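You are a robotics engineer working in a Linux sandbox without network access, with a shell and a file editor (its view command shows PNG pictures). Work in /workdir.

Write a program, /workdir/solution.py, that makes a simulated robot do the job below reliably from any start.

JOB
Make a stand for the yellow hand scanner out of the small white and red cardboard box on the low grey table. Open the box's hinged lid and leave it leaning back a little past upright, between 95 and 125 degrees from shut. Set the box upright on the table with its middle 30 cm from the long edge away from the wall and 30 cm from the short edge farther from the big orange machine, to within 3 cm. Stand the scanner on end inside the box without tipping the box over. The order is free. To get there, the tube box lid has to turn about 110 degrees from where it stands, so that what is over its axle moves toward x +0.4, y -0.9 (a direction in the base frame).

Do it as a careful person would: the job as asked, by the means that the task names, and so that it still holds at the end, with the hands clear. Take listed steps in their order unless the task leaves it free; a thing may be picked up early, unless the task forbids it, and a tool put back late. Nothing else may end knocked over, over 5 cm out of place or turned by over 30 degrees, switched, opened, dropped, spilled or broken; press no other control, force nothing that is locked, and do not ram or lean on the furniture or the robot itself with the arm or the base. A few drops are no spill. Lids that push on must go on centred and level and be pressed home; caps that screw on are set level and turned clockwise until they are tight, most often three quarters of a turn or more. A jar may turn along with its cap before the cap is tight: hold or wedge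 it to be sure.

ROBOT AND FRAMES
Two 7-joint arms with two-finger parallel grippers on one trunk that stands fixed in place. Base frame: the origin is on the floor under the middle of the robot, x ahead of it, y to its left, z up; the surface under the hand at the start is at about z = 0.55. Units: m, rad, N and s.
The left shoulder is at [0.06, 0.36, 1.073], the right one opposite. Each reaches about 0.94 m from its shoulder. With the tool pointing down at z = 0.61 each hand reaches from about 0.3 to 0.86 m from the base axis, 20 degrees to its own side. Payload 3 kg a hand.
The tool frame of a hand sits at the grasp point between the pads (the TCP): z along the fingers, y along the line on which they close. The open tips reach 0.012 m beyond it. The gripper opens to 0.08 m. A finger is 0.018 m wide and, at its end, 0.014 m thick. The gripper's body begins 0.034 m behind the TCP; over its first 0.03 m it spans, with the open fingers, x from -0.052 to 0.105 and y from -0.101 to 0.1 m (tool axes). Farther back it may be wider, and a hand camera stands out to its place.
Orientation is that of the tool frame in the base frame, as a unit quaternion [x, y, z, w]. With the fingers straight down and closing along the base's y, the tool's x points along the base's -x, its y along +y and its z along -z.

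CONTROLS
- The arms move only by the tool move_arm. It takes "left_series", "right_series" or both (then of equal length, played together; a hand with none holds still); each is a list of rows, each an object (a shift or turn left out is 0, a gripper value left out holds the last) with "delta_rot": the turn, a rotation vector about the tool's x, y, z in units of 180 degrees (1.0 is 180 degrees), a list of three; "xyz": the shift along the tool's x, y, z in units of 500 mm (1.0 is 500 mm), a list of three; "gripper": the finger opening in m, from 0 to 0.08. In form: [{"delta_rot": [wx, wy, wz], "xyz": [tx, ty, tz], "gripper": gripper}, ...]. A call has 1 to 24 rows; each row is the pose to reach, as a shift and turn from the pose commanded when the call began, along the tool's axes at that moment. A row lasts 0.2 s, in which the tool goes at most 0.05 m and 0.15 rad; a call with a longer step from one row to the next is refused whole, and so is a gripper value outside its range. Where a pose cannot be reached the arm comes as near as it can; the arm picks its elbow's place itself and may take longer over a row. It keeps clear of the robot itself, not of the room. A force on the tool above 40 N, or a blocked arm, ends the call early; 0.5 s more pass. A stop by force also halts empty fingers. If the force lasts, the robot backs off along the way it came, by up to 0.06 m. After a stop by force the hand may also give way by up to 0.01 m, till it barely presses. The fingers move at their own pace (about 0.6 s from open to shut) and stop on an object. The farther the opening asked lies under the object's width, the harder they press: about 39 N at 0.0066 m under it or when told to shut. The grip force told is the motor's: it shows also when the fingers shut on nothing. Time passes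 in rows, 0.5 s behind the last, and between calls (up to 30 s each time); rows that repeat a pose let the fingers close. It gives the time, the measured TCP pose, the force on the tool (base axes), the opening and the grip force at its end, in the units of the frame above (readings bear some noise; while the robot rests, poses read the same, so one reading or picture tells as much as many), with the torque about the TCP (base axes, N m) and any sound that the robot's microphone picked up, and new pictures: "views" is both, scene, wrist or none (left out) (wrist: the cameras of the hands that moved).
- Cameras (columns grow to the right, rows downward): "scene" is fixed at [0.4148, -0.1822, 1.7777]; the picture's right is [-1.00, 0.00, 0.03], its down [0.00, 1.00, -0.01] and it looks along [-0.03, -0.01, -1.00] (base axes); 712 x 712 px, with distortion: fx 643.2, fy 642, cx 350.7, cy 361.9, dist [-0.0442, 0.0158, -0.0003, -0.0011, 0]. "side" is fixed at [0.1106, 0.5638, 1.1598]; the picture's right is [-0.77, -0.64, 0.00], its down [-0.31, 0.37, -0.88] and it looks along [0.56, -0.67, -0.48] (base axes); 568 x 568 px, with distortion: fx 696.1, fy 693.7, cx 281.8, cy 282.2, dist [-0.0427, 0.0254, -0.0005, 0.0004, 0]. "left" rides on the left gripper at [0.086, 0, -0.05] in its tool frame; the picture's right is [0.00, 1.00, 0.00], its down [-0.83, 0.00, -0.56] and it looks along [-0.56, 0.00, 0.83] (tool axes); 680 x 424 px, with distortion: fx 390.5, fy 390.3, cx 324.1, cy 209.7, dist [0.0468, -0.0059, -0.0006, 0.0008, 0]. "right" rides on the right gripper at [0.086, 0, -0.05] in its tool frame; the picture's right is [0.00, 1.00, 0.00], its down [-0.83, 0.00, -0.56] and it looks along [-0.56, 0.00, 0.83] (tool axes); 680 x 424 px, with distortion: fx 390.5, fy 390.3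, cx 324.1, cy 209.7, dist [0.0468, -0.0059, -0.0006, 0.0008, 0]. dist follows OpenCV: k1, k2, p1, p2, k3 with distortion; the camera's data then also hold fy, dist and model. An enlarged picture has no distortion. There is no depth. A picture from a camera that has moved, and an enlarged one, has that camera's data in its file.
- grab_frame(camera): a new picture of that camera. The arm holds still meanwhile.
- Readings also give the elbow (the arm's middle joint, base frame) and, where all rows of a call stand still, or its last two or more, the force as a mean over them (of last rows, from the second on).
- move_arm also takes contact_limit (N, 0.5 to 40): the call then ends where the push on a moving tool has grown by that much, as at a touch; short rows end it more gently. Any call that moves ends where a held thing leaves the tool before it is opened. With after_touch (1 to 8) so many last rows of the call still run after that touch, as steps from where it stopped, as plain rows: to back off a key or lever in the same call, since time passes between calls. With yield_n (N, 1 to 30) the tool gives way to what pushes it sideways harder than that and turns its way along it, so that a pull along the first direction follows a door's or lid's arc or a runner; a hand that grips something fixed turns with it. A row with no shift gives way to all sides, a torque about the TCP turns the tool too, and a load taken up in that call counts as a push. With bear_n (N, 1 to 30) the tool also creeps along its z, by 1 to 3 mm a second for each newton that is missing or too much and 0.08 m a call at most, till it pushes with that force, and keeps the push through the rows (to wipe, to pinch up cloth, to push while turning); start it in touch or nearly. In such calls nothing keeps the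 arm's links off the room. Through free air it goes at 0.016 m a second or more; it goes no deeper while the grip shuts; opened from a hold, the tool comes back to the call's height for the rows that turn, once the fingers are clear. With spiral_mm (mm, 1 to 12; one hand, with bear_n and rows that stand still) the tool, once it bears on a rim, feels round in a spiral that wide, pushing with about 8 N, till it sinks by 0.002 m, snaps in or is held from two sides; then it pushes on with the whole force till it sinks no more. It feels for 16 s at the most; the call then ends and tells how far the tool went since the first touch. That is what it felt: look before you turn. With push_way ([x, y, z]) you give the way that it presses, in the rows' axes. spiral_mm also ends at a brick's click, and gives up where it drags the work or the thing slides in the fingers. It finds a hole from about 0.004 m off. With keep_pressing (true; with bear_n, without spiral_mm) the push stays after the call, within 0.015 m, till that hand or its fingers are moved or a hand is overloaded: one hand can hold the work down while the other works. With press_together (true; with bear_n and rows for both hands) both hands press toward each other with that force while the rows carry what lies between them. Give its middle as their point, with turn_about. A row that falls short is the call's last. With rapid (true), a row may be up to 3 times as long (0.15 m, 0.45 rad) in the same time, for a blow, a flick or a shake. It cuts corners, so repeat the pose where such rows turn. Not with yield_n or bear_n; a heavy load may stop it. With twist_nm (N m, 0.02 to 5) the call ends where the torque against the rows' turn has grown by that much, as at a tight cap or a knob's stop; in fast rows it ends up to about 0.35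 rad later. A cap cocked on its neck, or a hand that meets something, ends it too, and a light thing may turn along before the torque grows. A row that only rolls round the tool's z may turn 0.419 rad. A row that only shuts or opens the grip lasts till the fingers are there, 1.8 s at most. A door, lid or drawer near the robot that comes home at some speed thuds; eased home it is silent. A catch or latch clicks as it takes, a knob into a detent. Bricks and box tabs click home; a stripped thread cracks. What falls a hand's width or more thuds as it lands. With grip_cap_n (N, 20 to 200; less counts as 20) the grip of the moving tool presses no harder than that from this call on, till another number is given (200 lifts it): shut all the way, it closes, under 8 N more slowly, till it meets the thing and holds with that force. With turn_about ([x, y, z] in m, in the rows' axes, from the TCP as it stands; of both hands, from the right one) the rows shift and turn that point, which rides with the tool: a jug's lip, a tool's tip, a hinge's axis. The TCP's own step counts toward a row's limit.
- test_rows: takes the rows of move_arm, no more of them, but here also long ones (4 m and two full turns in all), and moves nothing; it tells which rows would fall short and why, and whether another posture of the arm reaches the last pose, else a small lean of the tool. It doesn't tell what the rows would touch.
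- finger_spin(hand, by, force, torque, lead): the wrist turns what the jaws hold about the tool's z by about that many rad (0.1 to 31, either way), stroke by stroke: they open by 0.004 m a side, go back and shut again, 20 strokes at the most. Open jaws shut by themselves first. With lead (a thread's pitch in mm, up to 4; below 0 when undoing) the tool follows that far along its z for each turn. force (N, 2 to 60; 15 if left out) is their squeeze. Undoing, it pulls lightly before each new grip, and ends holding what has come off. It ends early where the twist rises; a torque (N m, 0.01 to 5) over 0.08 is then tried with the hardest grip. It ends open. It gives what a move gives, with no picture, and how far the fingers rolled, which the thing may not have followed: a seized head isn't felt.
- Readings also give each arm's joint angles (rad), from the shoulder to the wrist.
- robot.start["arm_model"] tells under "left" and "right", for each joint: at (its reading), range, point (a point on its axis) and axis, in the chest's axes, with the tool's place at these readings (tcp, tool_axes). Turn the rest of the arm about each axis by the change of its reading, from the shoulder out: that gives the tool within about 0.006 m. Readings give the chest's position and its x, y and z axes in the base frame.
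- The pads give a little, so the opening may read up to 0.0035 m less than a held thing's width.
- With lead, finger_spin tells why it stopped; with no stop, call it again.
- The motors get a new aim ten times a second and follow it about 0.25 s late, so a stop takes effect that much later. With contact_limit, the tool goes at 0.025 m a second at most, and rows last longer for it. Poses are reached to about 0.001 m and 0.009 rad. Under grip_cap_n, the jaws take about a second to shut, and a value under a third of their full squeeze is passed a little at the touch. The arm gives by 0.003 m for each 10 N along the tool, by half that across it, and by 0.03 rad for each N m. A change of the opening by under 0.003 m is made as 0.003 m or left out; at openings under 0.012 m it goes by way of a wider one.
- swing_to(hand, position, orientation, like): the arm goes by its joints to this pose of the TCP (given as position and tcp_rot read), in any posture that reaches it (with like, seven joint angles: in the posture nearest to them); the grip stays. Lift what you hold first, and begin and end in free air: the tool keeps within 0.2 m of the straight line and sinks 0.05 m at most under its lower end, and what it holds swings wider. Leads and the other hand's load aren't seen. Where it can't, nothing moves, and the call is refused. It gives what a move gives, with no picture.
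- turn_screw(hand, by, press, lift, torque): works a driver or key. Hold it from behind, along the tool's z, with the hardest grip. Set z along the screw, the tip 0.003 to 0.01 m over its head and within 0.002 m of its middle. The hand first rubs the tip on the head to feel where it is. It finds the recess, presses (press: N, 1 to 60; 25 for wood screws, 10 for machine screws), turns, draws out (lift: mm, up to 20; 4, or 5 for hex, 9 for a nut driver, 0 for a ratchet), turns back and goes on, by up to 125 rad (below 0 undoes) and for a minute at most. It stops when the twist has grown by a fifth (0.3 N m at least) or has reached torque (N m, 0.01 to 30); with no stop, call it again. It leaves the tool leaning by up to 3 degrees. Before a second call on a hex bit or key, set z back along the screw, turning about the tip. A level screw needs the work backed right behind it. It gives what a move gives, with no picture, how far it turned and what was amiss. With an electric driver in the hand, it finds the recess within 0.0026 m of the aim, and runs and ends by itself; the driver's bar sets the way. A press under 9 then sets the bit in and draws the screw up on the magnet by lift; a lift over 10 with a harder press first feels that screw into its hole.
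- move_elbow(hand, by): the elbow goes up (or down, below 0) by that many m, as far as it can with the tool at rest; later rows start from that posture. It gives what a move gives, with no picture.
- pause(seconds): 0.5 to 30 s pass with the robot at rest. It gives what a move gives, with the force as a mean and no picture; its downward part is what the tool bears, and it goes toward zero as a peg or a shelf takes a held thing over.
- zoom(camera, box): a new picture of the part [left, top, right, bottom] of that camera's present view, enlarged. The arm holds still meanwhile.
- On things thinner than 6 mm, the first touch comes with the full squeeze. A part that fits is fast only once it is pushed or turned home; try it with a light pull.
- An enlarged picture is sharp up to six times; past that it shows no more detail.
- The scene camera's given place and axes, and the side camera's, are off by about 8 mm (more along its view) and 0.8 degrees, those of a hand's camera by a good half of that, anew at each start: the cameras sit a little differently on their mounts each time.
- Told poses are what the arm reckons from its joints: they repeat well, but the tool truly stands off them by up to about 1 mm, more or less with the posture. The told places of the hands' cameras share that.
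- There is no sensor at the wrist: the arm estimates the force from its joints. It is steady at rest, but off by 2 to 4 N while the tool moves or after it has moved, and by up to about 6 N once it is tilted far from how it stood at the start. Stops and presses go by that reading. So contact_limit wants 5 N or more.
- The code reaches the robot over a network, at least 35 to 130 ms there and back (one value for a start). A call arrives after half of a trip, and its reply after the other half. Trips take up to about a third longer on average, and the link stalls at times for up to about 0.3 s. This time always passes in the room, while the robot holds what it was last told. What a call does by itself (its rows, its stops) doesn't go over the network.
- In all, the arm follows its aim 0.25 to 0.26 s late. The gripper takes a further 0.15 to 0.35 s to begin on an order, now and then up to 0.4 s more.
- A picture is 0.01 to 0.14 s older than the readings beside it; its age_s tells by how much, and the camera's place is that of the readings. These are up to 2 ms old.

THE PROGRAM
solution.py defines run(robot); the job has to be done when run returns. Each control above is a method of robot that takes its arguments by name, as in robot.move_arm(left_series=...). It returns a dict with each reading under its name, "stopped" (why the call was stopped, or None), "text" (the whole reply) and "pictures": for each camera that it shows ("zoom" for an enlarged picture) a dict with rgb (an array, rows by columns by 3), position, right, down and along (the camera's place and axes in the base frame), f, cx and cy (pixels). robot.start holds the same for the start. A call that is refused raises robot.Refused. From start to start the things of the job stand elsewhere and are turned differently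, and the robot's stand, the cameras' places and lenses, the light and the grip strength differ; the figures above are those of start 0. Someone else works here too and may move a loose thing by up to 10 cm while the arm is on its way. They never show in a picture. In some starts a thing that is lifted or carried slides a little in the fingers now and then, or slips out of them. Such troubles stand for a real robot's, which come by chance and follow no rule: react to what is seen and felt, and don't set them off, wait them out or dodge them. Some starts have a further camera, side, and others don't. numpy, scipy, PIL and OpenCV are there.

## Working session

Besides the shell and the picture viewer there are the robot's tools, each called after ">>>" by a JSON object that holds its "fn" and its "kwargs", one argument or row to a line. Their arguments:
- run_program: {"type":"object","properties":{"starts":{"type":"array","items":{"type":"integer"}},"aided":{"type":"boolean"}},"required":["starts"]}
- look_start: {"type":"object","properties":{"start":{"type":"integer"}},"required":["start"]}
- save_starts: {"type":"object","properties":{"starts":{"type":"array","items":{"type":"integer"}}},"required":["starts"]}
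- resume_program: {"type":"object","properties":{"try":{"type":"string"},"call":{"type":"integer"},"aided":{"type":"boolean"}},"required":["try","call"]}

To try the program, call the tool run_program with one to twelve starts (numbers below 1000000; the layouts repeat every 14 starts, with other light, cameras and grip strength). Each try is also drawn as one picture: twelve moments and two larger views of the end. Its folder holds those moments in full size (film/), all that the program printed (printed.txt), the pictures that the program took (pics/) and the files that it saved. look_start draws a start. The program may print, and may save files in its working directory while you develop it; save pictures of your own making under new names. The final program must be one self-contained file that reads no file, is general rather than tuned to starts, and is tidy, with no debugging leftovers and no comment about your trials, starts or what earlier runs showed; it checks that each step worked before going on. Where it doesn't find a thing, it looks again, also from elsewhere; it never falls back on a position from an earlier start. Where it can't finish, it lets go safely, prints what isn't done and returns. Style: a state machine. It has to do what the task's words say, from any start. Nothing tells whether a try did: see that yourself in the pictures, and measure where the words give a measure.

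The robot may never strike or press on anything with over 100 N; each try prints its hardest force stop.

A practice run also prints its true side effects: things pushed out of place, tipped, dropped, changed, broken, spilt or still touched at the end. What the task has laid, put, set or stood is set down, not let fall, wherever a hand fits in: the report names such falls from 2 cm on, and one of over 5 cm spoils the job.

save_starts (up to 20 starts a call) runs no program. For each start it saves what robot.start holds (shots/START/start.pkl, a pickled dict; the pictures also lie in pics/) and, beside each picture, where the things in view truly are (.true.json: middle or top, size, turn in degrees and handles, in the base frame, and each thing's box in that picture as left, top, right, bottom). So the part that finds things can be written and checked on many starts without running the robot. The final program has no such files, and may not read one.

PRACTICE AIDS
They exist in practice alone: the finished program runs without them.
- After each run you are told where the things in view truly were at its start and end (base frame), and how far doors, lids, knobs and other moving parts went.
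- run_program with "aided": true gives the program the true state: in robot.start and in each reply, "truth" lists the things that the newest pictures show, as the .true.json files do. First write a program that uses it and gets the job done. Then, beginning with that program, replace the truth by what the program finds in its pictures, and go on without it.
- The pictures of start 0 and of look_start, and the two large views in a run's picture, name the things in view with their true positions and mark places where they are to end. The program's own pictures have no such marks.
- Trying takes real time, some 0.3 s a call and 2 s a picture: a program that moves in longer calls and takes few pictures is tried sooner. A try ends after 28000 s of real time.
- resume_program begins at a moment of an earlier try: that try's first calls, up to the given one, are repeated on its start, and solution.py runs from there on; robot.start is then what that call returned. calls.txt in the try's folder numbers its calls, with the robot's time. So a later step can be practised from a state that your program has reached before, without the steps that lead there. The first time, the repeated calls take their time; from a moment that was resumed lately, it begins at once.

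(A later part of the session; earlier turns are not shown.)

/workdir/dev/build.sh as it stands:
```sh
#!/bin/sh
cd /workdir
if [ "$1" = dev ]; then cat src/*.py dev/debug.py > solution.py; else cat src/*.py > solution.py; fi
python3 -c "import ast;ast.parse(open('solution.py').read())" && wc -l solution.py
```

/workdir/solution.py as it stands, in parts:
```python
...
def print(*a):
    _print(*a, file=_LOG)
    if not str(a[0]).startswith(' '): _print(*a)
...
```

```bash
cd /workdir && cp dev/final_v3.py solution.py; for d in runs/033_*; do echo "== $d"; grep -E "FAKE|raised|check_grasp -> 0\.0[0-9]*[1-9]|stand_scanner ->|lay_scanner_aside ->|move_box ->|thud" $d/trace.txt | sed -E 's/ +/ /g; s/ TRUE.*//; s/State\.//g' | cut -c1-100 | tr '\n' ';'; echo; done; grep -h find_grasp runs/033_*/trace.txt | python3 -c "
import sys,re,numpy as np
rows=[]
for l in sys.stdin:
    m=re.search(r'held ([\d.]+) dp \[(.*?)\] tilt ([-\d.]+)>([-\d.]+) true dp \[(.*?)\]',l)
    if m: rows.append((np.linalg.norm(np.fromstring(m[2],sep=' ')-np.fromstring(m[5],sep=' ')),float(m[1]),float(m[4])-float(m[3]),l.strip()))
rows.sort(reverse=True); print(len(rows),np.percentile([r[0] for r in rows],[50,90,99]),min(r[1] for r in rows))
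for r in rows[:8]: print(r[3])
"
```

```text
== runs/033_start73
 [54 t=104.9] move_box -> INSPECT (25.3s); FAKE ('mid', 0.015); [76 t=133.6] stand_scanner -> STAND_SCANNER (14.6s); FAKE ('mid', 0.03); [83 t=141.2] stand_scanner -> LAY_SCANNER_ASIDE (11.9s); [106 t=171.1] lay_scanner_aside -> INSPECT (36.9s); [120] pick_scanner raised the scanner did not come up; [139] stand_scanner raised the hand was stopped with the scanner; [164] stand_scanner raised the hand was stopped with the scanner; FAKE ('over', 0.015); [232 t=343.4] stand_scanner -> STAND_SCANNER (44.1s); FAKE ('over', 0.03); [238 t=348.5] stand_scanner -> LAY_SCANNER_ASIDE (8.6s); [252] lay_scanner_aside raised the hand was stopped with the scanner; [277] stand_scanner raised the hand was stopped with the scanner; [319 t=456.0] stand_scanner -> INSPECT (43.1s);
== runs/033_start76
 [66 t=117.5] move_box -> INSPECT (22.2s); FAKE ('mid', 0.015); [88 t=147.1] stand_scanner -> STAND_SCANNER (17.0s); [89] stand_scanner raised the hand was stopped with the scanner; FAKE ('mid', 0.03); [116 t=187.6] stand_scanner -> LAY_SCANNER_ASIDE (15.0s); [133 t=210.3] lay_scanner_aside -> INSPECT (27.9s); [162 t=246.6] check_grasp -> 0.008 grasp p=[-0.056 0. 0.0005] tilt=25.5 w=0.0359; [163 t=246.6] stand_scanner -> STAND_SCANNER (26.8s); FAKE ('over', 0.015); [175 t=257.7] stand_scanner -> STAND_SCANNER (16.4s); FAKE ('over', 0.03); [181 t=262.4] stand_scanner -> LAY_SCANNER_ASIDE (8.9s); [204 t=294.2] lay_scanner_aside -> INSPECT (40.8s); [247 t=351.7] stand_scanner -> INSPECT (50.0s);
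== runs/033_start84
 [53 t=104.1] move_box -> INSPECT (21.0s); FAKE ('mid', 0.015); [99 t=169.6] stand_scanner -> STAND_SCANNER (15.2s); [100] stand_scanner raised the hand was stopped with the scanner; [134 t=229.7] move_box -> INSPECT (20.0s); [151] lay_scanner_aside raised the hand was stopped with the scanner; [176 t=286.7] check_grasp -> 0.042 grasp p=[-0.051 0. 0.041] tilt=8.0 w=0.0267; [176 t=286.7] lay_scanner_aside -> LAY_SCANNER_ASIDE (11.4s); [178] lay_scanner_aside raised the hand was stopped with the scanner; [202 t=336.2] move_box -> INSPECT (29.2s); FAKE ('mid', 0.03); [226 t=368.9] stand_scanner -> LAY_SCANNER_ASIDE (18.0s); [239 t=389.9] lay_scanner_aside -> INSPECT (23.7s); [261] stand_scanner raised the hand was stopped with the scanner; [302 t=476.6] lay_scanner_aside -> INSPECT (43.0s); FAKE ('over', 0.015); [343 t=525.8] stand_scanner -> STAND_SCANNER (43.4s); FAKE ('over', 0.03); [349 t=530.9] stand_scanner -> LAY_SCANNER_ASIDE (7.7s); [359] lay_scanner_aside raised the hand was stopped with the scanner; [388] stand_scanner raised the hand was stopped with the scanner; [436 t=652.1] stand_scanner -> INSPECT (49.0s);
== runs/033_start92
 [95 t=161.8] move_box -> INSPECT (24.6s); [134] stand_scanner raised the hand was stopped with the scanner; [163 t=264.1] lay_scanner_aside -> INSPECT (18.3s); [179] stand_scanner raised the hand was stopped with the scanner; FAKE ('mid', 0.015); [200 t=316.1] stand_scanner -> STAND_SCANNER (9.1s); FAKE ('mid', 0.03); [207 t=324.9] stand_scanner -> LAY_SCANNER_ASIDE (13.7s); [222 t=346.5] lay_scanner_aside -> INSPECT (24.3s); [248] stand_scanner raised the hand was stopped with the scanner; [276 t=430.7] lay_scanner_aside -> INSPECT (14.7s); [297 t=466.7] move_box -> INSPECT (21.1s); FAKE ('over', 0.015); [332 t=511.2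] stand_scanner -> STAND_SCANNER (36.3s); FAKE ('over', 0.03); [338 t=516.2] stand_scanner -> LAY_SCANNER_ASIDE (7.7s); [361 t=549.3] lay_scanner_aside -> INSPECT (38.8s); [398 t=599.6] stand_scanner -> INSPECT (39.2s);
241 [1.59373775 2.30217289 3.0440149 ] 0.8
find_grasp held 0.80 dp [ 0.8  0.  -7. ] tilt 8.0>8.6 true dp [ 1.6  0.7 -0.5] true tilt 89
find_grasp held 0.93 dp [ 0.  -0.  -1.5] tilt 25.5>25.5 true dp [-1.3  0.6  1.4] true tilt 89
find_grasp held 0.95 dp [ 1.7 -0.  -3.7] tilt 22.0>23.0 true dp [ 0.9 -0.1 -0.6] true tilt 73
find_grasp held 0.98 dp [-0.   0.   0.2] tilt 45.0>44.8 true dp [ 2.7  0.7 -0.1] true tilt 26
find_grasp held 0.98 dp [0.2 0.  0.3] tilt 45.0>45.0 true dp [ 2.7  0.8 -0.6] true tilt 34
find_grasp held 0.98 dp [ 0.1 -0.   0.1] tilt 45.0>45.0 true dp [2.6 1.1 0.3] true tilt 5
find_grasp held 0.93 dp [ 1.4  0.  -4. ] tilt 22.0>23.5 true dp [ 0.1  0.9 -1.8] true tilt 92
find_grasp held 0.94 dp [ 0.3  0.  -0.3] tilt 25.5>25.4 true dp [-1.1  0.1  2. ] true tilt 90
```

```bash
cd /workdir && sh dev/build.sh && cp solution.py dev/final_v4.py && (python3 -m pyflakes solution.py 2>&1 | head); grep -n -i -E "debug|truth|open\(|pickle|start [0-9]|trial" solution.py; awk 'length>100' solution.py; tail -3 solution.py
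```

```text
1756 solution.py
python3.13: No module named pyflakes

def run(robot):
    Job(robot).work()
```

>>> {"fn": "run_program", "kwargs": {
  "starts": [96,97,98,99,100,101,102,103,104,105,106,107]
}}

```text
start 96: the program ran to its end; ended at 246 s after 145 calls; force stops 0; side effects: none; picture: runs/034_start96/film.png
truly, at the start (base frame, m): tube box lid middle [0.609, -0.109, 0.646], turned to -0.0 degrees (shut 0.0, open 150.0); tube box middle [0.608, -0.108, 0.597], turned 31.0 degrees; low table top [0.65, -0.18, 0.55], turned -180.0 degrees; hand scanner middle [0.477, 0.182, 0.568], turned 117.0 degrees; banded blank bundle middle [0.839, -0.437, 0.966], turned -87.0 degrees; banded blank bundle middle [0.831, -0.439, 1.03], turned -88.0 degrees; banded blank bundle middle [0.839, -0.463, 0.902], turned -94.0 degrees; banded blank bundle middle [0.838, -0.457, 0.838], turned -92.0 degrees; banded blank bundle middle [0.47, -0.405, 0.587], turned -102.0 degrees; banded blank bundle middle [0.835, -0.433, 1.094], turned -87.0 degrees; banded blank bundle middle [0.83, -0.467, 0.774], turned -90.0 degrees; scanner button middle [0.475, 0.186, 0.582], slid to -0.0 (shut 0.0, open 0.003); banded blank bundle middle [0.84, -0.458, 0.71], turned -90.0 degrees
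truly, at the end (base frame, m): tube box lid middle [0.621, -0.112, 0.699], turned to 103.9 degrees (shut 0.0, open 150.0); tube box middle [0.65, -0.05, 0.597], turned 155.0 degrees; low table top [0.65, -0.18, 0.55], turned -180.0 degrees; hand scanner middle [0.649, -0.046, 0.632], turned 63.0 degrees; tubebox top [0.65, -0.05, 0.553], turned 155.0 degrees; tube filler air valve middle [0.33, -0.865, 0.934], turned to 90.0 degrees (shut 0.0, open 90.0); banded blank bundle middle [0.45, -0.825, 0.745], turned -176.0 degrees; banded blank bundle middle [0.47, -0.405, 0.587], turned -102.0 degrees; banded blank bundle middle [0.831, -0.439, 1.03], turned -88.0 degrees; banded blank bundle middle [0.839, -0.437, 0.966], turned -87.0 degrees; banded blank bundle middle [0.835, -0.433, 1.094], turned -87.0 degrees
truly, parts that move: tube box lid turns from 0 (shut) to 150 (open) degrees: -0 at the start, -0 to 103.9 on the way, 103.9 at the end; scanner button slides from 0 (shut) to 3 (open) mm: -0 at the start, -0 to -0 on the way, -0 at the end; tube filler air valve turns from 0 (shut) to 90 (open) degrees: 90 at the start, 90 to 90 on the way, 90 at the end
Setback in OPEN_LID: the box has been moved
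Done: the scanner stands in the open box, and the box is at its place.

start 97: the program ran to its end; ended at 198 s after 127 calls; force stops 0; side effects: none; picture: runs/034_start97/film.png
truly, at the start (base frame, m): tube box lid middle [0.626, -0.066, 0.646], turned to -0.0 degrees (shut 0.0, open 150.0); tube box middle [0.626, -0.065, 0.597], turned 18.0 degrees; low table top [0.55, -0.28, 0.55], turned -180.0 degrees; hand scanner middle [0.409, 0.002, 0.568], turned -26.0 degrees; banded blank bundle middle [0.739, -0.537, 0.966], turned -87.0 degrees; banded blank bundle middle [0.731, -0.539, 1.03], turned -88.0 degrees; banded blank bundle middle [0.739, -0.563, 0.902], turned -94.0 degrees; banded blank bundle middle [0.738, -0.557, 0.838], turned -92.0 degrees; banded blank bundle middle [0.735, -0.533, 1.094], turned -87.0 degrees; banded blank bundle middle [0.73, -0.567, 0.774], turned -90.0 degrees; banded blank bundle middle [0.74, -0.558, 0.71], turned -90.0 degrees; banded blank bundle middle [0.729, -0.56, 0.646], turned -93.0 degrees; banded blank bundle middle [0.37, -0.505, 0.587], turned -102.0 degrees
truly, at the end (base frame, m): tube box lid middle [0.587, -0.087, 0.698], turned to 107.1 degrees (shut 0.0, open 150.0); tube box middle [0.554, -0.15, 0.597], turned -27.0 degrees; low table top [0.55, -0.28, 0.55], turned -180.0 degrees; hand scanner middle [0.55, -0.161, 0.632], turned -118.0 degrees; tubebox top [0.554, -0.15, 0.553], turned -27.0 degrees; banded blank bundle middle [0.731, -0.539, 1.03], turned -88.0 degrees; banded blank bundle middle [0.739, -0.537, 0.966], turned -87.0 degrees; banded blank bundle middle [0.735, -0.533, 1.094], turned -87.0 degrees; banded blank bundle middle [0.739, -0.563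, 0.902], turned -94.0 degrees; banded blank bundle middle [0.738, -0.557, 0.838], turned -92.0 degrees; banded blank bundle middle [0.73, -0.567, 0.774], turned -90.0 degrees; banded blank bundle middle [0.37, -0.505, 0.587], turned -102.0 degrees
truly, parts that move: tube box lid turns from 0 (shut) to 150 (open) degrees: -0 at the start, -0 to 107.1 on the way, 107.1 at the end; scanner button slides from 0 (shut) to 3 (open) mm: -0 at the start, -0 to -0 on the way, -0 at the end
Setback in OPEN_LID: the box has been moved
Done: the scanner stands in the open box, and the box is at its place.

start 98: the program ran to its end; ended at 211 s after 133 calls; force stops 0; side effects: none; picture: runs/034_start98/film.png
truly, at the start (base frame, m): tube box lid middle [0.446, -0.139, 0.646], turned to -0.0 degrees (shut 0.0, open 150.0); tube box middle [0.447, -0.14, 0.597], turned -156.0 degrees; low table top [0.6, -0.28, 0.55], turned -180.0 degrees; hand scanner middle [0.526, 0.036, 0.568], turned -79.0 degrees; banded blank bundle middle [0.789, -0.537, 0.966], turned -87.0 degrees; banded blank bundle middle [0.789, -0.563, 0.902], turned -94.0 degrees; banded blank bundle middle [0.788, -0.557, 0.838], turned -92.0 degrees; banded blank bundle middle [0.781, -0.539, 1.03], turned -88.0 degrees; banded blank bundle middle [0.78, -0.567, 0.774], turned -90.0 degrees; banded blank bundle middle [0.42, -0.505, 0.587], turned -102.0 degrees; banded blank bundle middle [0.785, -0.533, 1.094], turned -87.0 degrees; banded blank bundle middle [0.79, -0.558, 0.71], turned -90.0 degrees; scanner button middle [0.527, 0.031, 0.582], slid to -0.0 (shut 0.0, open 0.003); banded blank bundle middle [0.779, -0.56, 0.646], turned -93.0 degrees; banded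 blank bundle middle [0.784, -0.573, 0.582], turned -88.0 degrees
truly, at the end (base frame, m): tube box lid middle [0.586, -0.223, 0.696], turned to 110.7 degrees (shut 0.0, open 150.0); tube box middle [0.603, -0.15, 0.597], turned 167.0 degrees; low table top [0.6, -0.28, 0.55], turned -180.0 degrees; hand scanner middle [0.601, -0.144, 0.632], turned 77.0 degrees; tubebox top [0.603, -0.15, 0.553], turned 167.0 degrees; banded blank bundle middle [0.781, -0.539, 1.03], turned -88.0 degrees; banded blank bundle middle [0.789, -0.537, 0.966], turned -87.0 degrees; banded blank bundle middle [0.785, -0.533, 1.094], turned -87.0 degrees; banded blank bundle middle [0.789, -0.563, 0.902], turned -94.0 degrees; banded blank bundle middle [0.42, -0.505, 0.587], turned -102.0 degrees; banded blank bundle middle [0.788, -0.557, 0.838], turned -92.0 degrees; banded blank bundle middle [0.78, -0.567, 0.774], turned -90.0 degrees
truly, parts that move: tube box lid turns from 0 (shut) to 150 (open) degrees: -0 at the start, -0 to 110.7 on the way, 110.7 at the end; scanner button slides from 0 (shut) to 3 (open) mm: -0 at the start, -0 to -0 on the way, -0 at the end
Done: the scanner stands in the open box, and the box is at its place.

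start 99: the program ran to its end; ended at 232 s after 146 calls; force stops 0; side effects: none; picture: runs/034_start99/film.png
truly, at the start (base frame, m): tube box lid middle [0.492, 0.085, 0.646], turned to -0.0 degrees (shut 0.0, open 150.0); tube box middle [0.492, 0.087, 0.597], turned -10.0 degrees; low table top [0.6, -0.18, 0.55], turned 180.0 degrees; hand scanner middle [0.669, 0.171, 0.568], turned 74.0 degrees; banded blank bundle middle [0.789, -0.438, 0.966], turned -87.0 degrees; banded blank bundle middle [0.781, -0.44, 1.03], turned -88.0 degrees; banded blank bundle middle [0.788, -0.463, 0.902], turned -94.0 degrees; banded blank bundle middle [0.784, -0.433, 1.094], turned -87.0 degrees; banded blank bundle middle [0.788, -0.458, 0.838], turned -92.0 degrees; banded blank bundle middle [0.78, -0.467, 0.774], turned -90.0 degrees; banded blank bundle middle [0.79, -0.458, 0.71], turned -90.0 degrees; scanner button middle [0.67, 0.176, 0.582], slid to -0.0 (shut 0.0, open 0.003); banded blank bundle middle [0.779, -0.461, 0.646], turned -93.0 degrees; banded blank bundle middle [0.42, -0.405, 0.587], turned -102.0 degrees
truly, at the end (base frame, m): tube box lid middle [0.591, -0.126, 0.697], turned to 110.1 degrees (shut 0.0, open 150.0); tube box middle [0.601, -0.053, 0.597], turned 172.0 degrees; low table top [0.6, -0.18, 0.55], turned 180.0 degrees; hand scanner middle [0.602, -0.041, 0.632], turned 81.0 degrees; tubebox top [0.601, -0.053, 0.553], turned 172.0 degrees; banded blank bundle middle [0.781, -0.44, 1.03], turned -88.0 degrees; tube filler air valve middle [0.28, -0.865, 0.934], turned to 90.0 degrees (shut 0.0, open 90.0); banded blank bundle middle [0.789, -0.438, 0.966], turned -87.0 degrees; banded blank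 bundle middle [0.784, -0.433, 1.094], turned -87.0 degrees; banded blank bundle middle [0.788, -0.463, 0.902], turned -94.0 degrees; banded blank bundle middle [0.4, -0.825, 0.745], turned -176.0 degrees; banded blank bundle middle [0.788, -0.458, 0.838], turned -92.0 degrees; banded blank bundle middle [0.42, -0.405, 0.587], turned -102.0 degrees; banded blank bundle middle [0.78, -0.467, 0.774], turned -90.0 degrees
truly, parts that move: tube box lid turns from 0 (shut) to 150 (open) degrees: -0 at the start, -0 to 110.1 on the way, 110.1 at the end; scanner button slides from 0 (shut) to 3 (open) mm: -0 at the start, -0 to -0 on the way, -0 at the end; tube filler air valve turns from 0 (shut) to 90 (open) degrees: 90 at the start, 90 to 90 on the way, 90 at the end
Setback in OPEN_LID: the box has been moved
Setback in PICK_SCANNER: the scanner slid in the fingers
Done: the scanner stands in the open box, and the box is at its place.

start 100: the program ran to its end; ended at 215 s after 134 calls; force stops 0; side effects: none; picture: runs/034_start100/film.png
truly, at the start (base frame, m): tube box lid middle [0.505, -0.034, 0.646], turned to -0.0 degrees (shut 0.0, open 150.0); tube box middle [0.504, -0.033, 0.597], turned 55.0 degrees; low table top [0.65, -0.18, 0.55], turned -180.0 degrees; hand scanner middle [0.61, 0.177, 0.568], turned -9.0 degrees; banded blank bundle middle [0.839, -0.437, 0.966], turned -87.0 degrees; banded blank bundle middle [0.831, -0.439, 1.03], turned -88.0 degrees; banded blank bundle middle [0.835, -0.433, 1.094], turned -87.0 degrees; banded blank bundle middle [0.839, -0.463, 0.902], turned -94.0 degrees; scanner button middle [0.615, 0.176, 0.582], slid to -0.0 (shut 0.0, open 0.003); banded blank bundle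 middle [0.838, -0.457, 0.838], turned -92.0 degrees; banded blank bundle middle [0.83, -0.467, 0.774], turned -90.0 degrees; banded blank bundle middle [0.47, -0.405, 0.587], turned -102.0 degrees; banded blank bundle middle [0.84, -0.458, 0.71], turned -90.0 degrees
truly, at the end (base frame, m): tube box lid middle [0.655, 0.021, 0.697], turned to 109.4 degrees (shut 0.0, open 150.0); tube box middle [0.652, -0.052, 0.597], turned -2.0 degrees; low table top [0.65, -0.18, 0.55], turned -180.0 degrees; hand scanner middle [0.651, -0.054, 0.632], turned -92.0 degrees; tubebox top [0.652, -0.052, 0.553], turned -2.0 degrees; tube filler air valve middle [0.33, -0.865, 0.934], turned to 90.0 degrees (shut 0.0, open 90.0); banded blank bundle middle [0.45, -0.825, 0.745], turned -176.0 degrees; banded blank bundle middle [0.47, -0.405, 0.587], turned -102.0 degrees; banded blank bundle middle [0.831, -0.439, 1.03], turned -88.0 degrees; banded blank bundle middle [0.839, -0.437, 0.966], turned -87.0 degrees; banded blank bundle middle [0.835, -0.433, 1.094], turned -87.0 degrees
truly, parts that move: tube box lid turns from 0 (shut) to 150 (open) degrees: -0 at the start, -0 to 109.4 on the way, 109.4 at the end; scanner button slides from 0 (shut) to 3 (open) mm: -0 at the start, -0 to -0 on the way, -0 at the end; tube filler air valve turns from 0 (shut) to 90 (open) degrees: 90 at the start, 90 to 90 on the way, 90 at the end
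Setback in OPEN_LID: the box has been moved
Done: the scanner stands in the open box, and the box is at its place.

start 101: the program ran to its end; ended at 265 s after 156 calls; force stops 0; side effects: none; picture: runs/034_start101/film.png
truly, at the start (base frame, m): tube box lid middle [0.592, 0.063, 0.646], turned to -0.0 degrees (shut 0.0, open 150.0); tube box middle [0.593, 0.062, 0.597], turned -119.0 degrees; low table top [0.6, -0.23, 0.55], turned -180.0 degrees; hand scanner middle [0.348, -0.114, 0.568], turned 112.0 degrees; banded blank bundle middle [0.781, -0.489, 1.03], turned -88.0 degrees; banded blank bundle middle [0.789, -0.487, 0.966], turned -87.0 degrees; banded blank bundle middle [0.785, -0.483, 1.094], turned -87.0 degrees; banded blank bundle middle [0.789, -0.513, 0.902], turned -94.0 degrees; banded blank bundle middle [0.788, -0.507, 0.838], turned -92.0 degrees; scanner button middle [0.346, -0.109, 0.582], slid to -0.0 (shut 0.0, open 0.003)
truly, at the end (base frame, m): tube box lid middle [0.584, -0.171, 0.698], turned to 104.6 degrees (shut 0.0, open 150.0); tube box middle [0.597, -0.103, 0.597], turned 170.0 degrees; low table top [0.6, -0.23, 0.55], turned -180.0 degrees; hand scanner middle [0.599, -0.091, 0.632], turned 77.0 degrees; tubebox top [0.597, -0.103, 0.553], turned 170.0 degrees; banded blank bundle middle [0.781, -0.489, 1.03], turned -88.0 degrees; banded blank bundle middle [0.789, -0.487, 0.966], turned -87.0 degrees; banded blank bundle middle [0.785, -0.483, 1.094], turned -87.0 degrees; banded blank bundle middle [0.789, -0.513, 0.902], turned -94.0 degrees; banded blank bundle middle [0.42, -0.455, 0.587], turned -102.0 degrees; banded blank bundle middle [0.788, -0.507, 0.838], turned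 -92.0 degrees; tube filler air valve middle [0.28, -0.915, 0.934], turned to 90.0 degrees (shut 0.0, open 90.0); banded blank bundle middle [0.78, -0.517, 0.774], turned -90.0 degrees
truly, parts that move: tube box lid turns from 0 (shut) to 150 (open) degrees: -0 at the start, -0 to 104.6 on the way, 104.6 at the end; scanner button slides from 0 (shut) to 3 (open) mm: -0 at the start, -0 to -0 on the way, -0 at the end; tube filler air valve turns from 0 (shut) to 90 (open) degrees: 90 at the start, 90 to 90 on the way, 90 at the end
Setback in OPEN_LID: the hand was stopped over the box
Done: the scanner stands in the open box, and the box is at its place.

start 102: the program ran to its end; ended at 244 s after 142 calls; force stops 0; side effects: none; picture: runs/034_start102/film.png
truly, at the start (base frame, m): tube box lid middle [0.641, -0.252, 0.646], turned to -0.0 degrees (shut 0.0, open 150.0); tube box middle [0.642, -0.253, 0.597], turned -130.0 degrees; low table top [0.55, -0.28, 0.55], turned 180.0 degrees; hand scanner middle [0.378, 0.068, 0.568], turned 47.0 degrees; banded blank bundle middle [0.739, -0.538, 0.966], turned -87.0 degrees; banded blank bundle middle [0.738, -0.563, 0.902], turned -94.0 degrees; banded blank bundle middle [0.738, -0.557, 0.838], turned -92.0 degrees; banded blank bundle middle [0.731, -0.54, 1.03], turned -88.0 degrees; banded blank bundle middle [0.73, -0.567, 0.774], turned -90.0 degrees; banded blank bundle middle [0.37, -0.505, 0.587], turned -102.0 degrees; scanner button middle [0.381, 0.071, 0.582], slid to -0.0 (shut 0.0, open 0.003); banded blank bundle middle [0.734, -0.533, 1.094], turned -87.0 degrees; banded blank bundle middle [0.74, -0.558, 0.71], turned -90.0 degrees; banded blank bundle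 middle [0.729, -0.561, 0.646], turned -93.0 degrees
truly, at the end (base frame, m): tube box lid middle [0.582, -0.086, 0.696], turned to 111.8 degrees (shut 0.0, open 150.0); tube box middle [0.548, -0.153, 0.597], turned -27.0 degrees; low table top [0.55, -0.28, 0.55], turned 180.0 degrees; hand scanner middle [0.541, -0.164, 0.632], turned -115.0 degrees; tubebox top [0.548, -0.153, 0.553], turned -27.0 degrees; banded blank bundle middle [0.731, -0.54, 1.03], turned -88.0 degrees; banded blank bundle middle [0.739, -0.538, 0.966], turned -87.0 degrees; banded blank bundle middle [0.734, -0.533, 1.094], turned -87.0 degrees; banded blank bundle middle [0.738, -0.563, 0.902], turned -94.0 degrees; banded blank bundle middle [0.738, -0.557, 0.838], turned -92.0 degrees; banded blank bundle middle [0.73, -0.567, 0.774], turned -90.0 degrees; banded blank bundle middle [0.37, -0.505, 0.587], turned -102.0 degrees
truly, parts that move: tube box lid turns from 0 (shut) to 150 (open) degrees: -0 at the start, -0 to 111.8 on the way, 111.8 at the end; scanner button slides from 0 (shut) to 3 (open) mm: -0 at the start, -0 to -0 on the way, -0 at the end
Setback in STAND_SCANNER: the hand was stopped with the scanner
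Done: the scanner stands in the open box, and the box is at its place.

start 103: the program ran to its end; ended at 398 s after 267 calls; force stops 0; side effects: none; picture: runs/034_start103/film.png
truly, at the start (base frame, m): tube box lid middle [0.577, -0.217, 0.646], turned to -0.0 degrees (shut 0.0, open 150.0); tube box middle [0.579, -0.216, 0.597], turned -75.0 degrees; low table top [0.65, -0.23, 0.55], turned 180.0 degrees; hand scanner middle [0.475, 0.123, 0.568], turned 72.0 degrees; banded blank bundle middle [0.839, -0.488, 0.966], turned -87.0 degrees; banded blank bundle middle [0.838, -0.513, 0.902], turned -94.0 degrees; scanner button middle [0.477, 0.128, 0.582], slid to -0.0 (shut 0.0, open 0.003); banded blank bundle middle [0.47, -0.455, 0.587], turned -102.0 degrees; banded blank bundle middle [0.838, -0.508, 0.838], turned -92.0 degrees; banded blank bundle middle [0.83, -0.517, 0.774], turned -90.0 degrees; banded blank bundle middle [0.84, -0.508, 0.71], turned -90.0 degrees
truly, at the end (base frame, m): tube box lid middle [0.656, -0.031, 0.698], turned to 105.5 degrees (shut 0.0, open 150.0); tube box middle [0.648, -0.1, 0.597], turned -6.0 degrees; low table top [0.65, -0.23, 0.55], turned 180.0 degrees; hand scanner middle [0.648, -0.104, 0.632], turned -96.0 degrees; tubebox top [0.648, -0.1, 0.553], turned -6.0 degrees; banded blank bundle middle [0.47, -0.455, 0.587], turned -102.0 degrees; tube filler air valve middle [0.33, -0.916, 0.934], turned to 90.0 degrees (shut 0.0, open 90.0); banded blank bundle middle [0.839, -0.488, 0.966], turned -87.0 degrees; banded blank bundle middle [0.838, -0.513, 0.902], turned -94.0 degrees
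truly, parts that move: tube box lid turns from 0 (shut) to 150 (open) degrees: -0 at the start, -0 to 105.5 on the way, 105.5 at the end; scanner button slides from 0 (shut) to 3 (open) mm: -0 at the start, -0 to -0 on the way, -0 at the end; tube filler air valve turns from 0 (shut) to 90 (open) degrees: 90 at the start, 90 to 90 on the way, 90 at the end
Setback in PICK_SCANNER: the scanner has been moved
Setback in STAND_SCANNER: the hand was stopped with the scanner
Setback in STAND_SCANNER: the hand was stopped with the scanner
Done: the scanner stands in the open box, and the box is at its place.

start 104: the program ran to its end; ended at 204 s after 125 calls; force stops 0; side effects: none; picture: runs/034_start104/film.png
truly, at the start (base frame, m): tube box lid middle [0.609, -0.228, 0.646], turned to -0.0 degrees (shut 0.0, open 150.0); tube box middle [0.609, -0.227, 0.597], turned -16.0 degrees; low table top [0.6, -0.18, 0.55], turned -180.0 degrees; hand scanner middle [0.418, 0.028, 0.568], turned -105.0 degrees; banded blank bundle middle [0.781, -0.439, 1.03], turned -88.0 degrees; banded blank bundle middle [0.789, -0.437, 0.966], turned -87.0 degrees; banded blank bundle middle [0.785, -0.433, 1.094], turned -87.0 degrees; banded blank bundle middle [0.789, -0.463, 0.902], turned -94.0 degrees; banded blank bundle middle [0.788, -0.457, 0.838], turned -92.0 degrees; banded blank bundle middle [0.78, -0.467, 0.774], turned -90.0 degrees; banded blank bundle middle [0.42, -0.405, 0.587], turned -102.0 degrees; scanner button middle [0.417, 0.023, 0.582], slid to -0.0 (shut 0.0, open 0.003); banded blank bundle middle [0.79, -0.458, 0.71], turned -90.0 degrees
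truly, at the end (base frame, m): tube box lid middle [0.623, 0.02, 0.696], turned to 111.4 degrees (shut 0.0, open 150.0); tube box middle [0.597, -0.051, 0.597], turned -20.0 degrees; low table top [0.6, -0.18, 0.55], turned -180.0 degrees; hand scanner middle [0.593, -0.052, 0.632], turned -108.0 degrees; tubebox top [0.597, -0.051, 0.553], turned -20.0 degrees; banded blank bundle middle [0.781, -0.439, 1.03], turned -88.0 degrees; tube filler air valve middle [0.28, -0.865, 0.934], turned to 90.0 degrees (shut 0.0, open 90.0); banded blank bundle middle [0.789, -0.437, 0.966], turned -87.0 degrees; banded blank bundle middle [0.785, -0.433, 1.094], turned -87.0 degrees; banded blank bundle middle [0.789, -0.463, 0.902], turned -94.0 degrees; banded blank bundle middle [0.4, -0.825, 0.745], turned -176.0 degrees; banded blank bundle middle [0.788, -0.457, 0.838], turned -92.0 degrees; banded blank bundle middle [0.42, -0.405, 0.587], turned -102.0 degrees; banded blank bundle middle [0.78, -0.467, 0.774], turned -90.0 degrees
truly, parts that move: tube box lid turns from 0 (shut) to 150 (open) degrees: -0 at the start, -0 to 111.4 on the way, 111.4 at the end; scanner button slides from 0 (shut) to 3 (open) mm: -0 at the start, -0 to -0 on the way, -0 at the end; tube filler air valve turns from 0 (shut) to 90 (open) degrees: 90 at the start, 90 to 90 on the way, 90 at the end
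Setback in PICK_SCANNER: the scanner has been moved
Done: the scanner stands in the open box, and the box is at its place.

start 105: the program ran to its end; ended at 222 s after 139 calls; force stops 0; side effects: none; picture: runs/034_start105/film.png
truly, at the start (base frame, m): tube box lid middle [0.387, -0.028, 0.646], turned to -0.0 degrees (shut 0.0, open 150.0); tube box middle [0.387, -0.029, 0.597], turned 178.0 degrees; low table top [0.6, -0.18, 0.55], turned 180.0 degrees; hand scanner middle [0.53, 0.138, 0.568], turned 75.0 degrees; scanner button middle [0.531, 0.143, 0.582], slid to -0.0 (shut 0.0, open 0.003); banded blank bundle middle [0.789, -0.438, 0.966], turned -87.0 degrees; banded blank bundle middle [0.788, -0.458, 0.838], turned -92.0 degrees; banded blank bundle middle [0.42, -0.405, 0.587], turned -102.0 degrees; banded blank bundle middle [0.78, -0.467, 0.774], turned -90.0 degrees; banded blank bundle middle [0.79, -0.458, 0.71], turned -90.0 degrees; banded blank bundle middle [0.779, -0.461, 0.646], turned -93.0 degrees
truly, at the end (base frame, m): tube box lid middle [0.618, -0.122, 0.697], turned to 109.1 degrees (shut 0.0, open 150.0); tube box middle [0.602, -0.051, 0.597], turned -167.0 degrees; low table top [0.6, -0.18, 0.55], turned 180.0 degrees; hand scanner middle [0.596, -0.032, 0.632], turned 101.0 degrees; tubebox top [0.602, -0.051, 0.553], turned -167.0 degrees; tube filler air valve middle [0.28, -0.865, 0.934], turned to 90.0 degrees (shut 0.0, open 90.0); banded blank bundle middle [0.789, -0.438, 0.966], turned -87.0 degrees; banded blank bundle middle [0.788, -0.463, 0.902], turned -94.0 degrees; banded blank bundle middle [0.4, -0.825, 0.745], turned -176.0 degrees; banded blank bundle middle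 [0.788, -0.458, 0.838], turned -92.0 degrees; banded blank bundle middle [0.42, -0.405, 0.587], turned -102.0 degrees; banded blank bundle middle [0.78, -0.467, 0.774], turned -90.0 degrees
truly, parts that move: tube box lid turns from 0 (shut) to 150 (open) degrees: -0 at the start, -0 to 109.1 on the way, 109.1 at the end; scanner button slides from 0 (shut) to 3 (open) mm: -0 at the start, -0 to -0 on the way, -0 at the end; tube filler air valve turns from 0 (shut) to 90 (open) degrees: 90 at the start, 90 to 90 on the way, 90 at the end
Done: the scanner stands in the open box, and the box is at its place.

start 106: the program ran to its end; ended at 255 s after 160 calls; force stops 0; side effects: none; picture: runs/034_start106/film.png
truly, at the start (base frame, m): tube box lid middle [0.368, -0.222, 0.646], turned to -0.0 degrees (shut 0.0, open 150.0); tube box middle [0.367, -0.222, 0.597], turned 101.0 degrees; low table top [0.6, -0.23, 0.55], turned -180.0 degrees; hand scanner middle [0.433, 0.137, 0.568], turned 172.0 degrees; banded blank bundle middle [0.42, -0.455, 0.587], turned -102.0 degrees; banded blank bundle middle [0.789, -0.487, 0.966], turned -87.0 degrees; banded blank bundle middle [0.789, -0.513, 0.902], turned -94.0 degrees; banded blank bundle middle [0.788, -0.507, 0.838], turned -92.0 degrees; banded blank bundle middle [0.781, -0.489, 1.03], turned -88.0 degrees; banded blank bundle middle [0.78, -0.517, 0.774], turned -90.0 degrees; banded blank bundle middle [0.785, -0.483, 1.094], turned -87.0 degrees; banded blank bundle middle [0.79, -0.508, 0.71], turned -90.0 degrees; scanner button middle [0.428, 0.138, 0.582], slid to -0.0 (shut 0.0, open 0.003); banded blank bundle middle [0.779, -0.51, 0.646], turned -93.0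 degrees
truly, at the end (base frame, m): tube box lid middle [0.562, -0.169, 0.697], turned to 110.0 degrees (shut 0.0, open 150.0); tube box middle [0.6, -0.105, 0.597], turned 149.0 degrees; low table top [0.6, -0.23, 0.55], turned -180.0 degrees; hand scanner middle [0.602, -0.103, 0.632], turned 59.0 degrees; tubebox top [0.6, -0.105, 0.553], turned 149.0 degrees; banded blank bundle middle [0.781, -0.489, 1.03], turned -88.0 degrees; banded blank bundle middle [0.789, -0.487, 0.966], turned -87.0 degrees; banded blank bundle middle [0.785, -0.483, 1.094], turned -87.0 degrees; banded blank bundle middle [0.789, -0.513, 0.902], turned -94.0 degrees; banded blank bundle middle [0.42, -0.455, 0.587], turned -102.0 degrees; banded blank bundle middle [0.788, -0.507, 0.838], turned -92.0 degrees; banded blank bundle middle [0.78, -0.517, 0.774], turned -90.0 degrees
truly, parts that move: tube box lid turns from 0 (shut) to 150 (open) degrees: -0 at the start, -0 to 110 on the way, 110 at the end; scanner button slides from 0 (shut) to 3 (open) mm: -0 at the start, -0 to -0 on the way, -0 at the end; tube filler air valve turns from 0 (shut) to 90 (open) degrees: 90 at the start, 90 to 90 on the way, 90 at the end
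Done: the scanner stands in the open box, and the box is at its place.

start 107: the program ran to its end; ended at 246 s after 156 calls; force stops 0; side effects: none; picture: runs/034_start107/film.png
truly, at the start (base frame, m): tube box lid middle [0.427, -0.17, 0.646], turned to -0.0 degrees (shut 0.0, open 150.0); tube box middle [0.427, -0.169, 0.597], turned -8.0 degrees; low table top [0.6, -0.23, 0.55], turned -180.0 degrees; hand scanner middle [0.362, 0.041, 0.568], turned 7.0 degrees; banded blank bundle middle [0.42, -0.455, 0.587], turned -102.0 degrees; banded blank bundle middle [0.789, -0.487, 0.966], turned -87.0 degrees; banded blank bundle middle [0.789, -0.513, 0.902], turned -94.0 degrees; banded blank bundle middle [0.788, -0.507, 0.838], turned -92.0 degrees; banded blank bundle middle [0.781, -0.489, 1.03], turned -88.0 degrees; banded blank bundle middle [0.78, -0.517, 0.774], turned -90.0 degrees; banded blank bundle middle [0.785, -0.483, 1.094], turned -87.0 degrees; banded blank bundle middle [0.79, -0.508, 0.71], turned -90.0 degrees
truly, at the end (base frame, m): tube box lid middle [0.631, -0.035, 0.697], turned to 108.0 degrees (shut 0.0, open 150.0); tube box middle [0.602, -0.101, 0.597], turned -24.0 degrees; low table top [0.6, -0.23, 0.55], turned -180.0 degrees; hand scanner middle [0.597, -0.109, 0.632], turned -113.0 degrees; tubebox top [0.602, -0.101, 0.553], turned -24.0 degrees; banded blank bundle middle [0.781, -0.489, 1.03], turned -88.0 degrees; banded blank bundle middle [0.789, -0.487, 0.966], turned -87.0 degrees; banded blank bundle middle [0.785, -0.483, 1.094], turned -87.0 degrees; banded blank bundle middle [0.789, -0.513, 0.902], turned -94.0 degrees; banded blank bundle middle [0.42, -0.455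, 0.587], turned -102.0 degrees; banded blank bundle middle [0.788, -0.507, 0.838], turned -92.0 degrees; tube filler air valve middle [0.28, -0.915, 0.934], turned to 90.0 degrees (shut 0.0, open 90.0); banded blank bundle middle [0.78, -0.517, 0.774], turned -90.0 degrees
truly, parts that move: tube box lid turns from 0 (shut) to 150 (open) degrees: -0 at the start, -0 to 108 on the way, 108 at the end; tube filler air valve turns from 0 (shut) to 90 (open) degrees: 90 at the start, 90 to 90 on the way, 90 at the end; scanner button slides from 0 (shut) to 3 (open) mm: -0 at the start, -0 to -0 on the way, -0 at the end
Setback in OPEN_LID: the box has been moved
Setback in STAND_SCANNER: the hand was stopped with the scanner
Done: the scanner stands in the open box, and the box is at its place.
```

```bash
cd /workdir && cmp solution.py dev/final_v4.py && echo "solution.py = v4" && cmp solution.py runs/034_start96/solution.py && echo "same as tried"
python3 - <<'EOF'
import numpy as np
# start: table top, box, scanner (x, y, z), lid   (copied from the run's report)
R={96:((.65,-.18),(.65,-.05),(.649,-.046,.632),103.9),97:((.55,-.28),(.554,-.15),(.55,-.161,.632),107.1),
98:((.6,-.28),(.603,-.15),(.601,-.144,.632),110.7),99:((.6,-.18),(.601,-.053),(.602,-.041,.632),110.1),
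100:((.65,-.18),(.652,-.052),(.651,-.054,.632),109.4),101:((.6,-.23),(.597,-.103),(.599,-.091,.632),104.6),
102:((.55,-.28),(.548,-.153),(.541,-.164,.632),111.8),103:((.65,-.23),(.648,-.1),(.648,-.104,.632),105.5),
104:((.6,-.18),(.597,-.051),(.593,-.052,.632),111.4),105:((.6,-.18),(.602,-.051),(.596,-.032,.632),109.1),
106:((.6,-.23),(.6,-.105),(.602,-.103,.632),110.0),107:((.6,-.23),(.602,-.101),(.597,-.109,.632),108.0)}
for k,(t,b,s,l) in R.items():
    print(k,'box off goal %.1f mm'%(1000*np.hypot(b[0]-t[0],b[1]-t[1]-.13)),'scanner off box middle %.0f mm'%(1000*np.hypot(s[0]-b[0],s[1]-b[1])),'z',s[2],'lid',l)
EOF
for s in 99 101 103; do echo "== $s"; cat runs/034_start$s/printed.txt; done; sed -n 15,75p runs/034_start101/calls.txt | tr '\n' ';'; echo; ls runs/034_start101/pics/*.png | xargs -n1 basename | tr '\n' ' '; echo; ls runs/034_start99/pics/*.png | xargs -n1 basename | tr '\n' ' '
```

```text
solution.py = v4
same as tried
96 box off goal 0.0 mm scanner off box middle 4 mm z 0.632 lid 103.9
97 box off goal 4.0 mm scanner off box middle 12 mm z 0.632 lid 107.1
98 box off goal 3.0 mm scanner off box middle 6 mm z 0.632 lid 110.7
99 box off goal 3.2 mm scanner off box middle 12 mm z 0.632 lid 110.1
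100 box off goal 2.8 mm scanner off box middle 2 mm z 0.632 lid 109.4
101 box off goal 4.2 mm scanner off box middle 12 mm z 0.632 lid 104.6
102 box off goal 3.6 mm scanner off box middle 13 mm z 0.632 lid 111.8
103 box off goal 2.0 mm scanner off box middle 4 mm z 0.632 lid 105.5
104 box off goal 3.2 mm scanner off box middle 4 mm z 0.632 lid 111.4
105 box off goal 2.2 mm scanner off box middle 20 mm z 0.632 lid 109.1
106 box off goal 5.0 mm scanner off box middle 3 mm z 0.632 lid 110.0
107 box off goal 2.2 mm scanner off box middle 9 mm z 0.632 lid 108.0
== 99
Setback in OPEN_LID: the box has been moved
Setback in PICK_SCANNER: the scanner slid in the fingers
Done: the scanner stands in the open box, and the box is at its place.
== 101
Setback in OPEN_LID: the hand was stopped over the box
Done: the scanner stands in the open box, and the box is at its place.
== 103
Setback in PICK_SCANNER: the scanner has been moved
Setback in STAND_SCANNER: the hand was stopped with the scanner
Setback in STAND_SCANNER: the hand was stopped with the scanner
Done: the scanner stands in the open box, and the box is at its place.
15 37.5 s grab_frame;16 39.4 s swing_to;17 40.9 s swing_to;18 41.0 s grab_frame;19 42.9 s swing_to;20 44.1 s swing_to;21 44.2 s grab_frame;22 44.5 s grab_frame;23 46.5 s swing_to;24 48.2 s swing_to;25 50.0 s swing_to;26 51.7 s swing_to;27 53.9 s move_arm;28 56.3 s move_arm;29 58.1 s swing_to;30 59.8 s swing_to;31 61.4 s swing_to;32 63.0 s swing_to;33 63.1 s grab_frame;34 65.1 s swing_to;35 66.3 s swing_to;36 66.4 s grab_frame;37 72.5 s grab_frame;38 75.3 s swing_to;39 76.8 s swing_to;40 78.5 s swing_to;41 80.8 s swing_to;42 83.4 s swing_to;43 85.1 s swing_to;44 86.9 s swing_to;45 88.7 s swing_to;46 88.8 s grab_frame;47 91.0 s swing_to;48 92.2 s swing_to;49 92.3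 s grab_frame;50 94.2 s swing_to;51 95.7 s swing_to;52 95.8 s grab_frame;53 102.0 s swing_to;54 103.7 s swing_to;55 103.8 s grab_frame;56 105.7 s swing_to;57 106.8 s swing_to;58 106.9 s grab_frame;59 107.3 s grab_frame;60 109.5 s swing_to;61 111.0 s swing_to;62 112.6 s swing_to;63 114.2 s swing_to;64 115.8 s swing_to;65 117.3 s swing_to;66 119.3 s move_arm;67 119.4 s grab_frame;68 119.8 s grab_frame;69 122.8 s move_arm;70 122.9 s grab_frame;71 128.4 s move_arm;72 133.8 s move_arm;73 135.2 s move_arm;74 137.0 s move_arm;75 138.6 s swing_to;
000_left.png 000_right.png 000_scene.png 000_side.png 004_scene.png 008_right.png 012_right.png 015_right.png 019_right.png 022_right.png 026_right.png 027_left.png 041_right.png 045_right.png 046_left.png 058_left.png 062_left.png 065_left.png 069_left.png 072_left.png 073_right.png 083_left.png 084_right.png 087_right.png 100_left.png 104_left.png 105_right.png 110_right.png 112_right.png 124_left.png 128_left.png 129_right.png 134_left.png 138_left.png 141_left.png 143_left.png 145_left.png 147_left.png 149_left.png 151_left.png 154_left.png 156_left.png 158_left.png 159_right.png 161_right.png 162_left.png 173_left.png 178_left.png 181_left.png 182_right.png 186_right.png 
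000_left.png 000_right.png 000_scene.png 000_side.png 004_scene.png 011_left.png 014_left.png 018_left.png 022_left.png 025_left.png 029_left.png 030_right.png 036_left.png 041_left.png 045_left.png 046_right.png 054_left.png 055_right.png 058_right.png 068_left.png 071_left.png 072_right.png 077_right.png 080_right.png 096_left.png 099_left.png 100_right.png 105_left.png 110_left.png 118_left.png 121_left.png 122_right.png 127_left.png 132_left.png 134_left.png 136_left.png 139_left.png 141_left.png 143_left.png 145_left.png 147_left.png 148_right.png 151_right.png 152_left.png 162_left.png 168_left.png 171_left.png 172_right.png 176_right.png 
```

View /workdir/runs/034_start101/film.png

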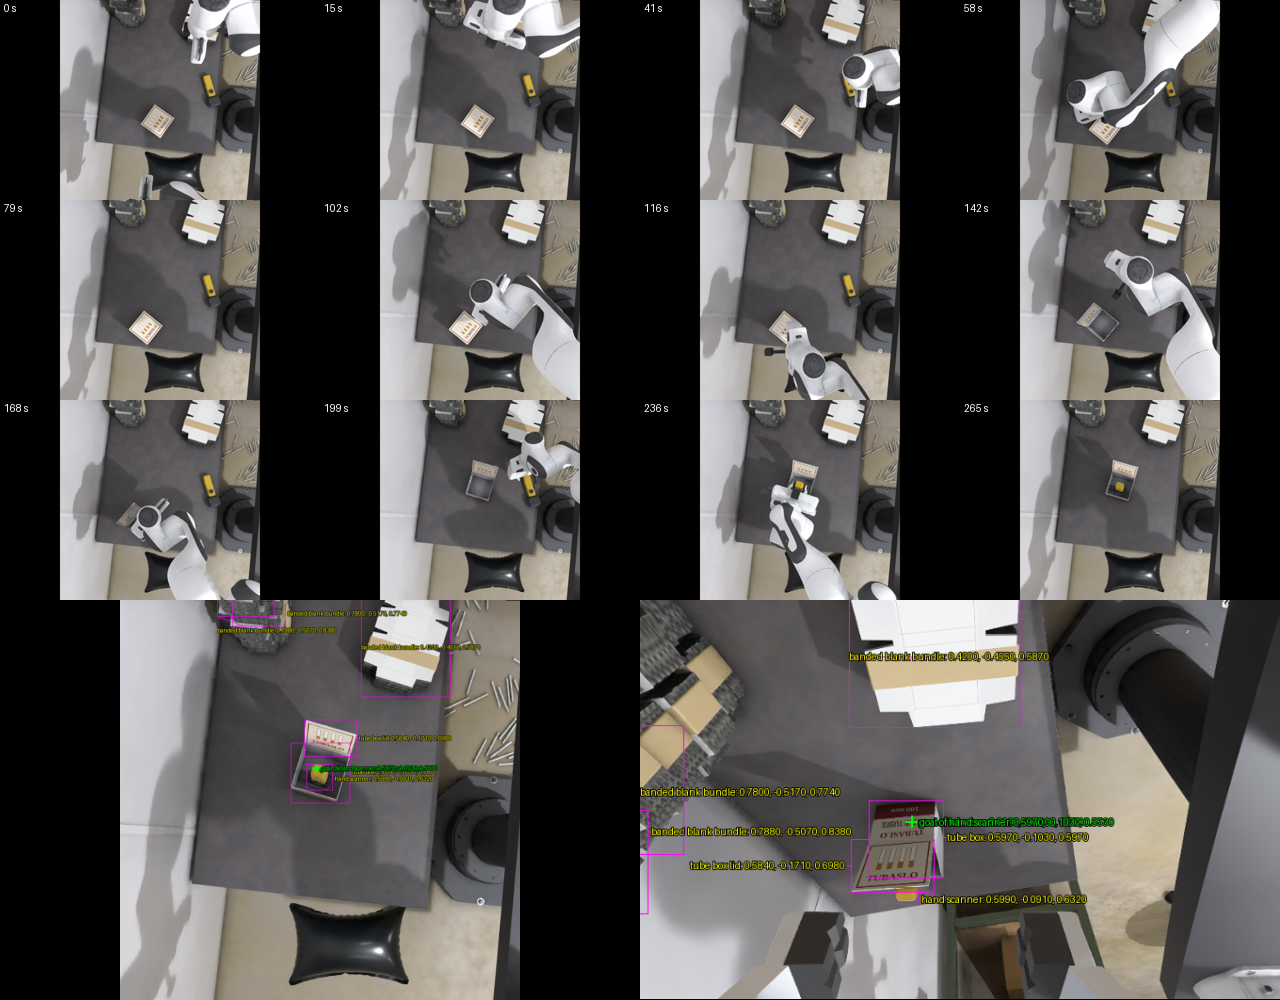

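```bash
cd /workdir && cat > solution.py <<'EOF'
def run(robot):
    print("STOPPED:", robot.start.get("stopped"))
    print(robot.start["text"][:900])
EOF
python3 - <<'EOF'
import cv2,numpy as np
ims=[cv2.imread(f'runs/034_start99/pics/{n}_left.png') for n in ('105','110','127','132')]
cv2.imwrite('view/c.png',cv2.resize(np.vstack([np.hstack(ims[:2]),np.hstack(ims[2:])]),None,fx=0.7,fy=0.7,interpolation=cv2.INTER_AREA))
EOF
```

```text
(no output)
```

>>> {"fn": "resume_program", "kwargs": {
  "try": "034_start101",
  "call": 27
}}

```text
start 101: the program ran to its end; ended at 54 s after 0 calls; force stops 0; side effects: none; picture: runs/035_start101/film.png
truly, at the start (base frame, m): tube box lid middle [0.592, 0.063, 0.646], turned to -0.0 degrees (shut 0.0, open 150.0); tube box middle [0.593, 0.062, 0.597], turned -119.0 degrees; low table top [0.6, -0.23, 0.55], turned -180.0 degrees; hand scanner middle [0.348, -0.114, 0.568], turned 112.0 degrees; banded blank bundle middle [0.781, -0.489, 1.03], turned -88.0 degrees; banded blank bundle middle [0.789, -0.487, 0.966], turned -87.0 degrees; banded blank bundle middle [0.785, -0.483, 1.094], turned -87.0 degrees; banded blank bundle middle [0.789, -0.513, 0.902], turned -94.0 degrees; banded blank bundle middle [0.788, -0.507, 0.838], turned -92.0 degrees; scanner button middle [0.346, -0.109, 0.582], slid to -0.0 (shut 0.0, open 0.003)
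truly, at the end (base frame, m): tube box lid middle [0.643, 0.098, 0.646], turned to -0.0 degrees (shut 0.0, open 150.0); tube box middle [0.644, 0.097, 0.597], turned -123.0 degrees; low table top [0.6, -0.23, 0.55], turned -180.0 degrees; hand scanner middle [0.348, -0.114, 0.568], turned 112.0 degrees; tubebox top [0.644, 0.097, 0.553], turned -123.0 degrees; scanner button middle [0.346, -0.109, 0.582], slid to -0.0 (shut 0.0, open 0.003)
truly, parts that move: tube box lid turns from 0 (shut) to 150 (open) degrees: -0 at the start, -0 to -0 on the way, -0 at the end; scanner button slides from 0 (shut) to 3 (open) mm: -0 at the start, -0 to -0 on the way, -0 at the end; tube filler air valve turns from 0 (shut) to 90 (open) degrees: 90 at the start, 90 to 90 on the way, 90 at the end
STOPPED: None
time: 53.9
left_position: [0.4011, 0.5, 1.0004]
left_tcp_rot: [0.586, 0.806, -0.051, 0.07]
left_wrist_force: [1.0, 1.3, -1.3]
left_ft_torque: [-0.13, 0.14, -0.06]
left_grip_width: 0.08
left_grip_force: 0.1
left_joint angles: [-0.11, -0.469, -0.353, 2.721, 0.021, 0.885, -1.695]
left_elbow: [-0.017, 0.3799, 1.39]
right_position: [0.6966, 0.0029, 0.655]
right_tcp_rot: [0.95, -0.248, -0.184, -0.049]
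right_wrist_force: [0.2, -1.3, 2.2]
right_ft_torque: [0.16, -0.15, -0.02]
right_grip_width: 0.0499
right_grip_force: 0.1
right_joint angles: [0.333, 1.625, 0.384, 0.468, -0.096, 1.302, -2.231]
right_elbow: [0.344, -0.2292, 0.98]
right hand out of reach, approached as far as the arm can: row 8 (row 8: the arm is stretched; short by 0.01 m and 0.0 rad)
right joints allow a turn about the tool's z of: [4.363, -1.396]
chest position: [-0.0, 0.0001, 1.073]
chest axes: [[1.0, 0.0, 0.0], [0.0, 1.0, -0.0
```

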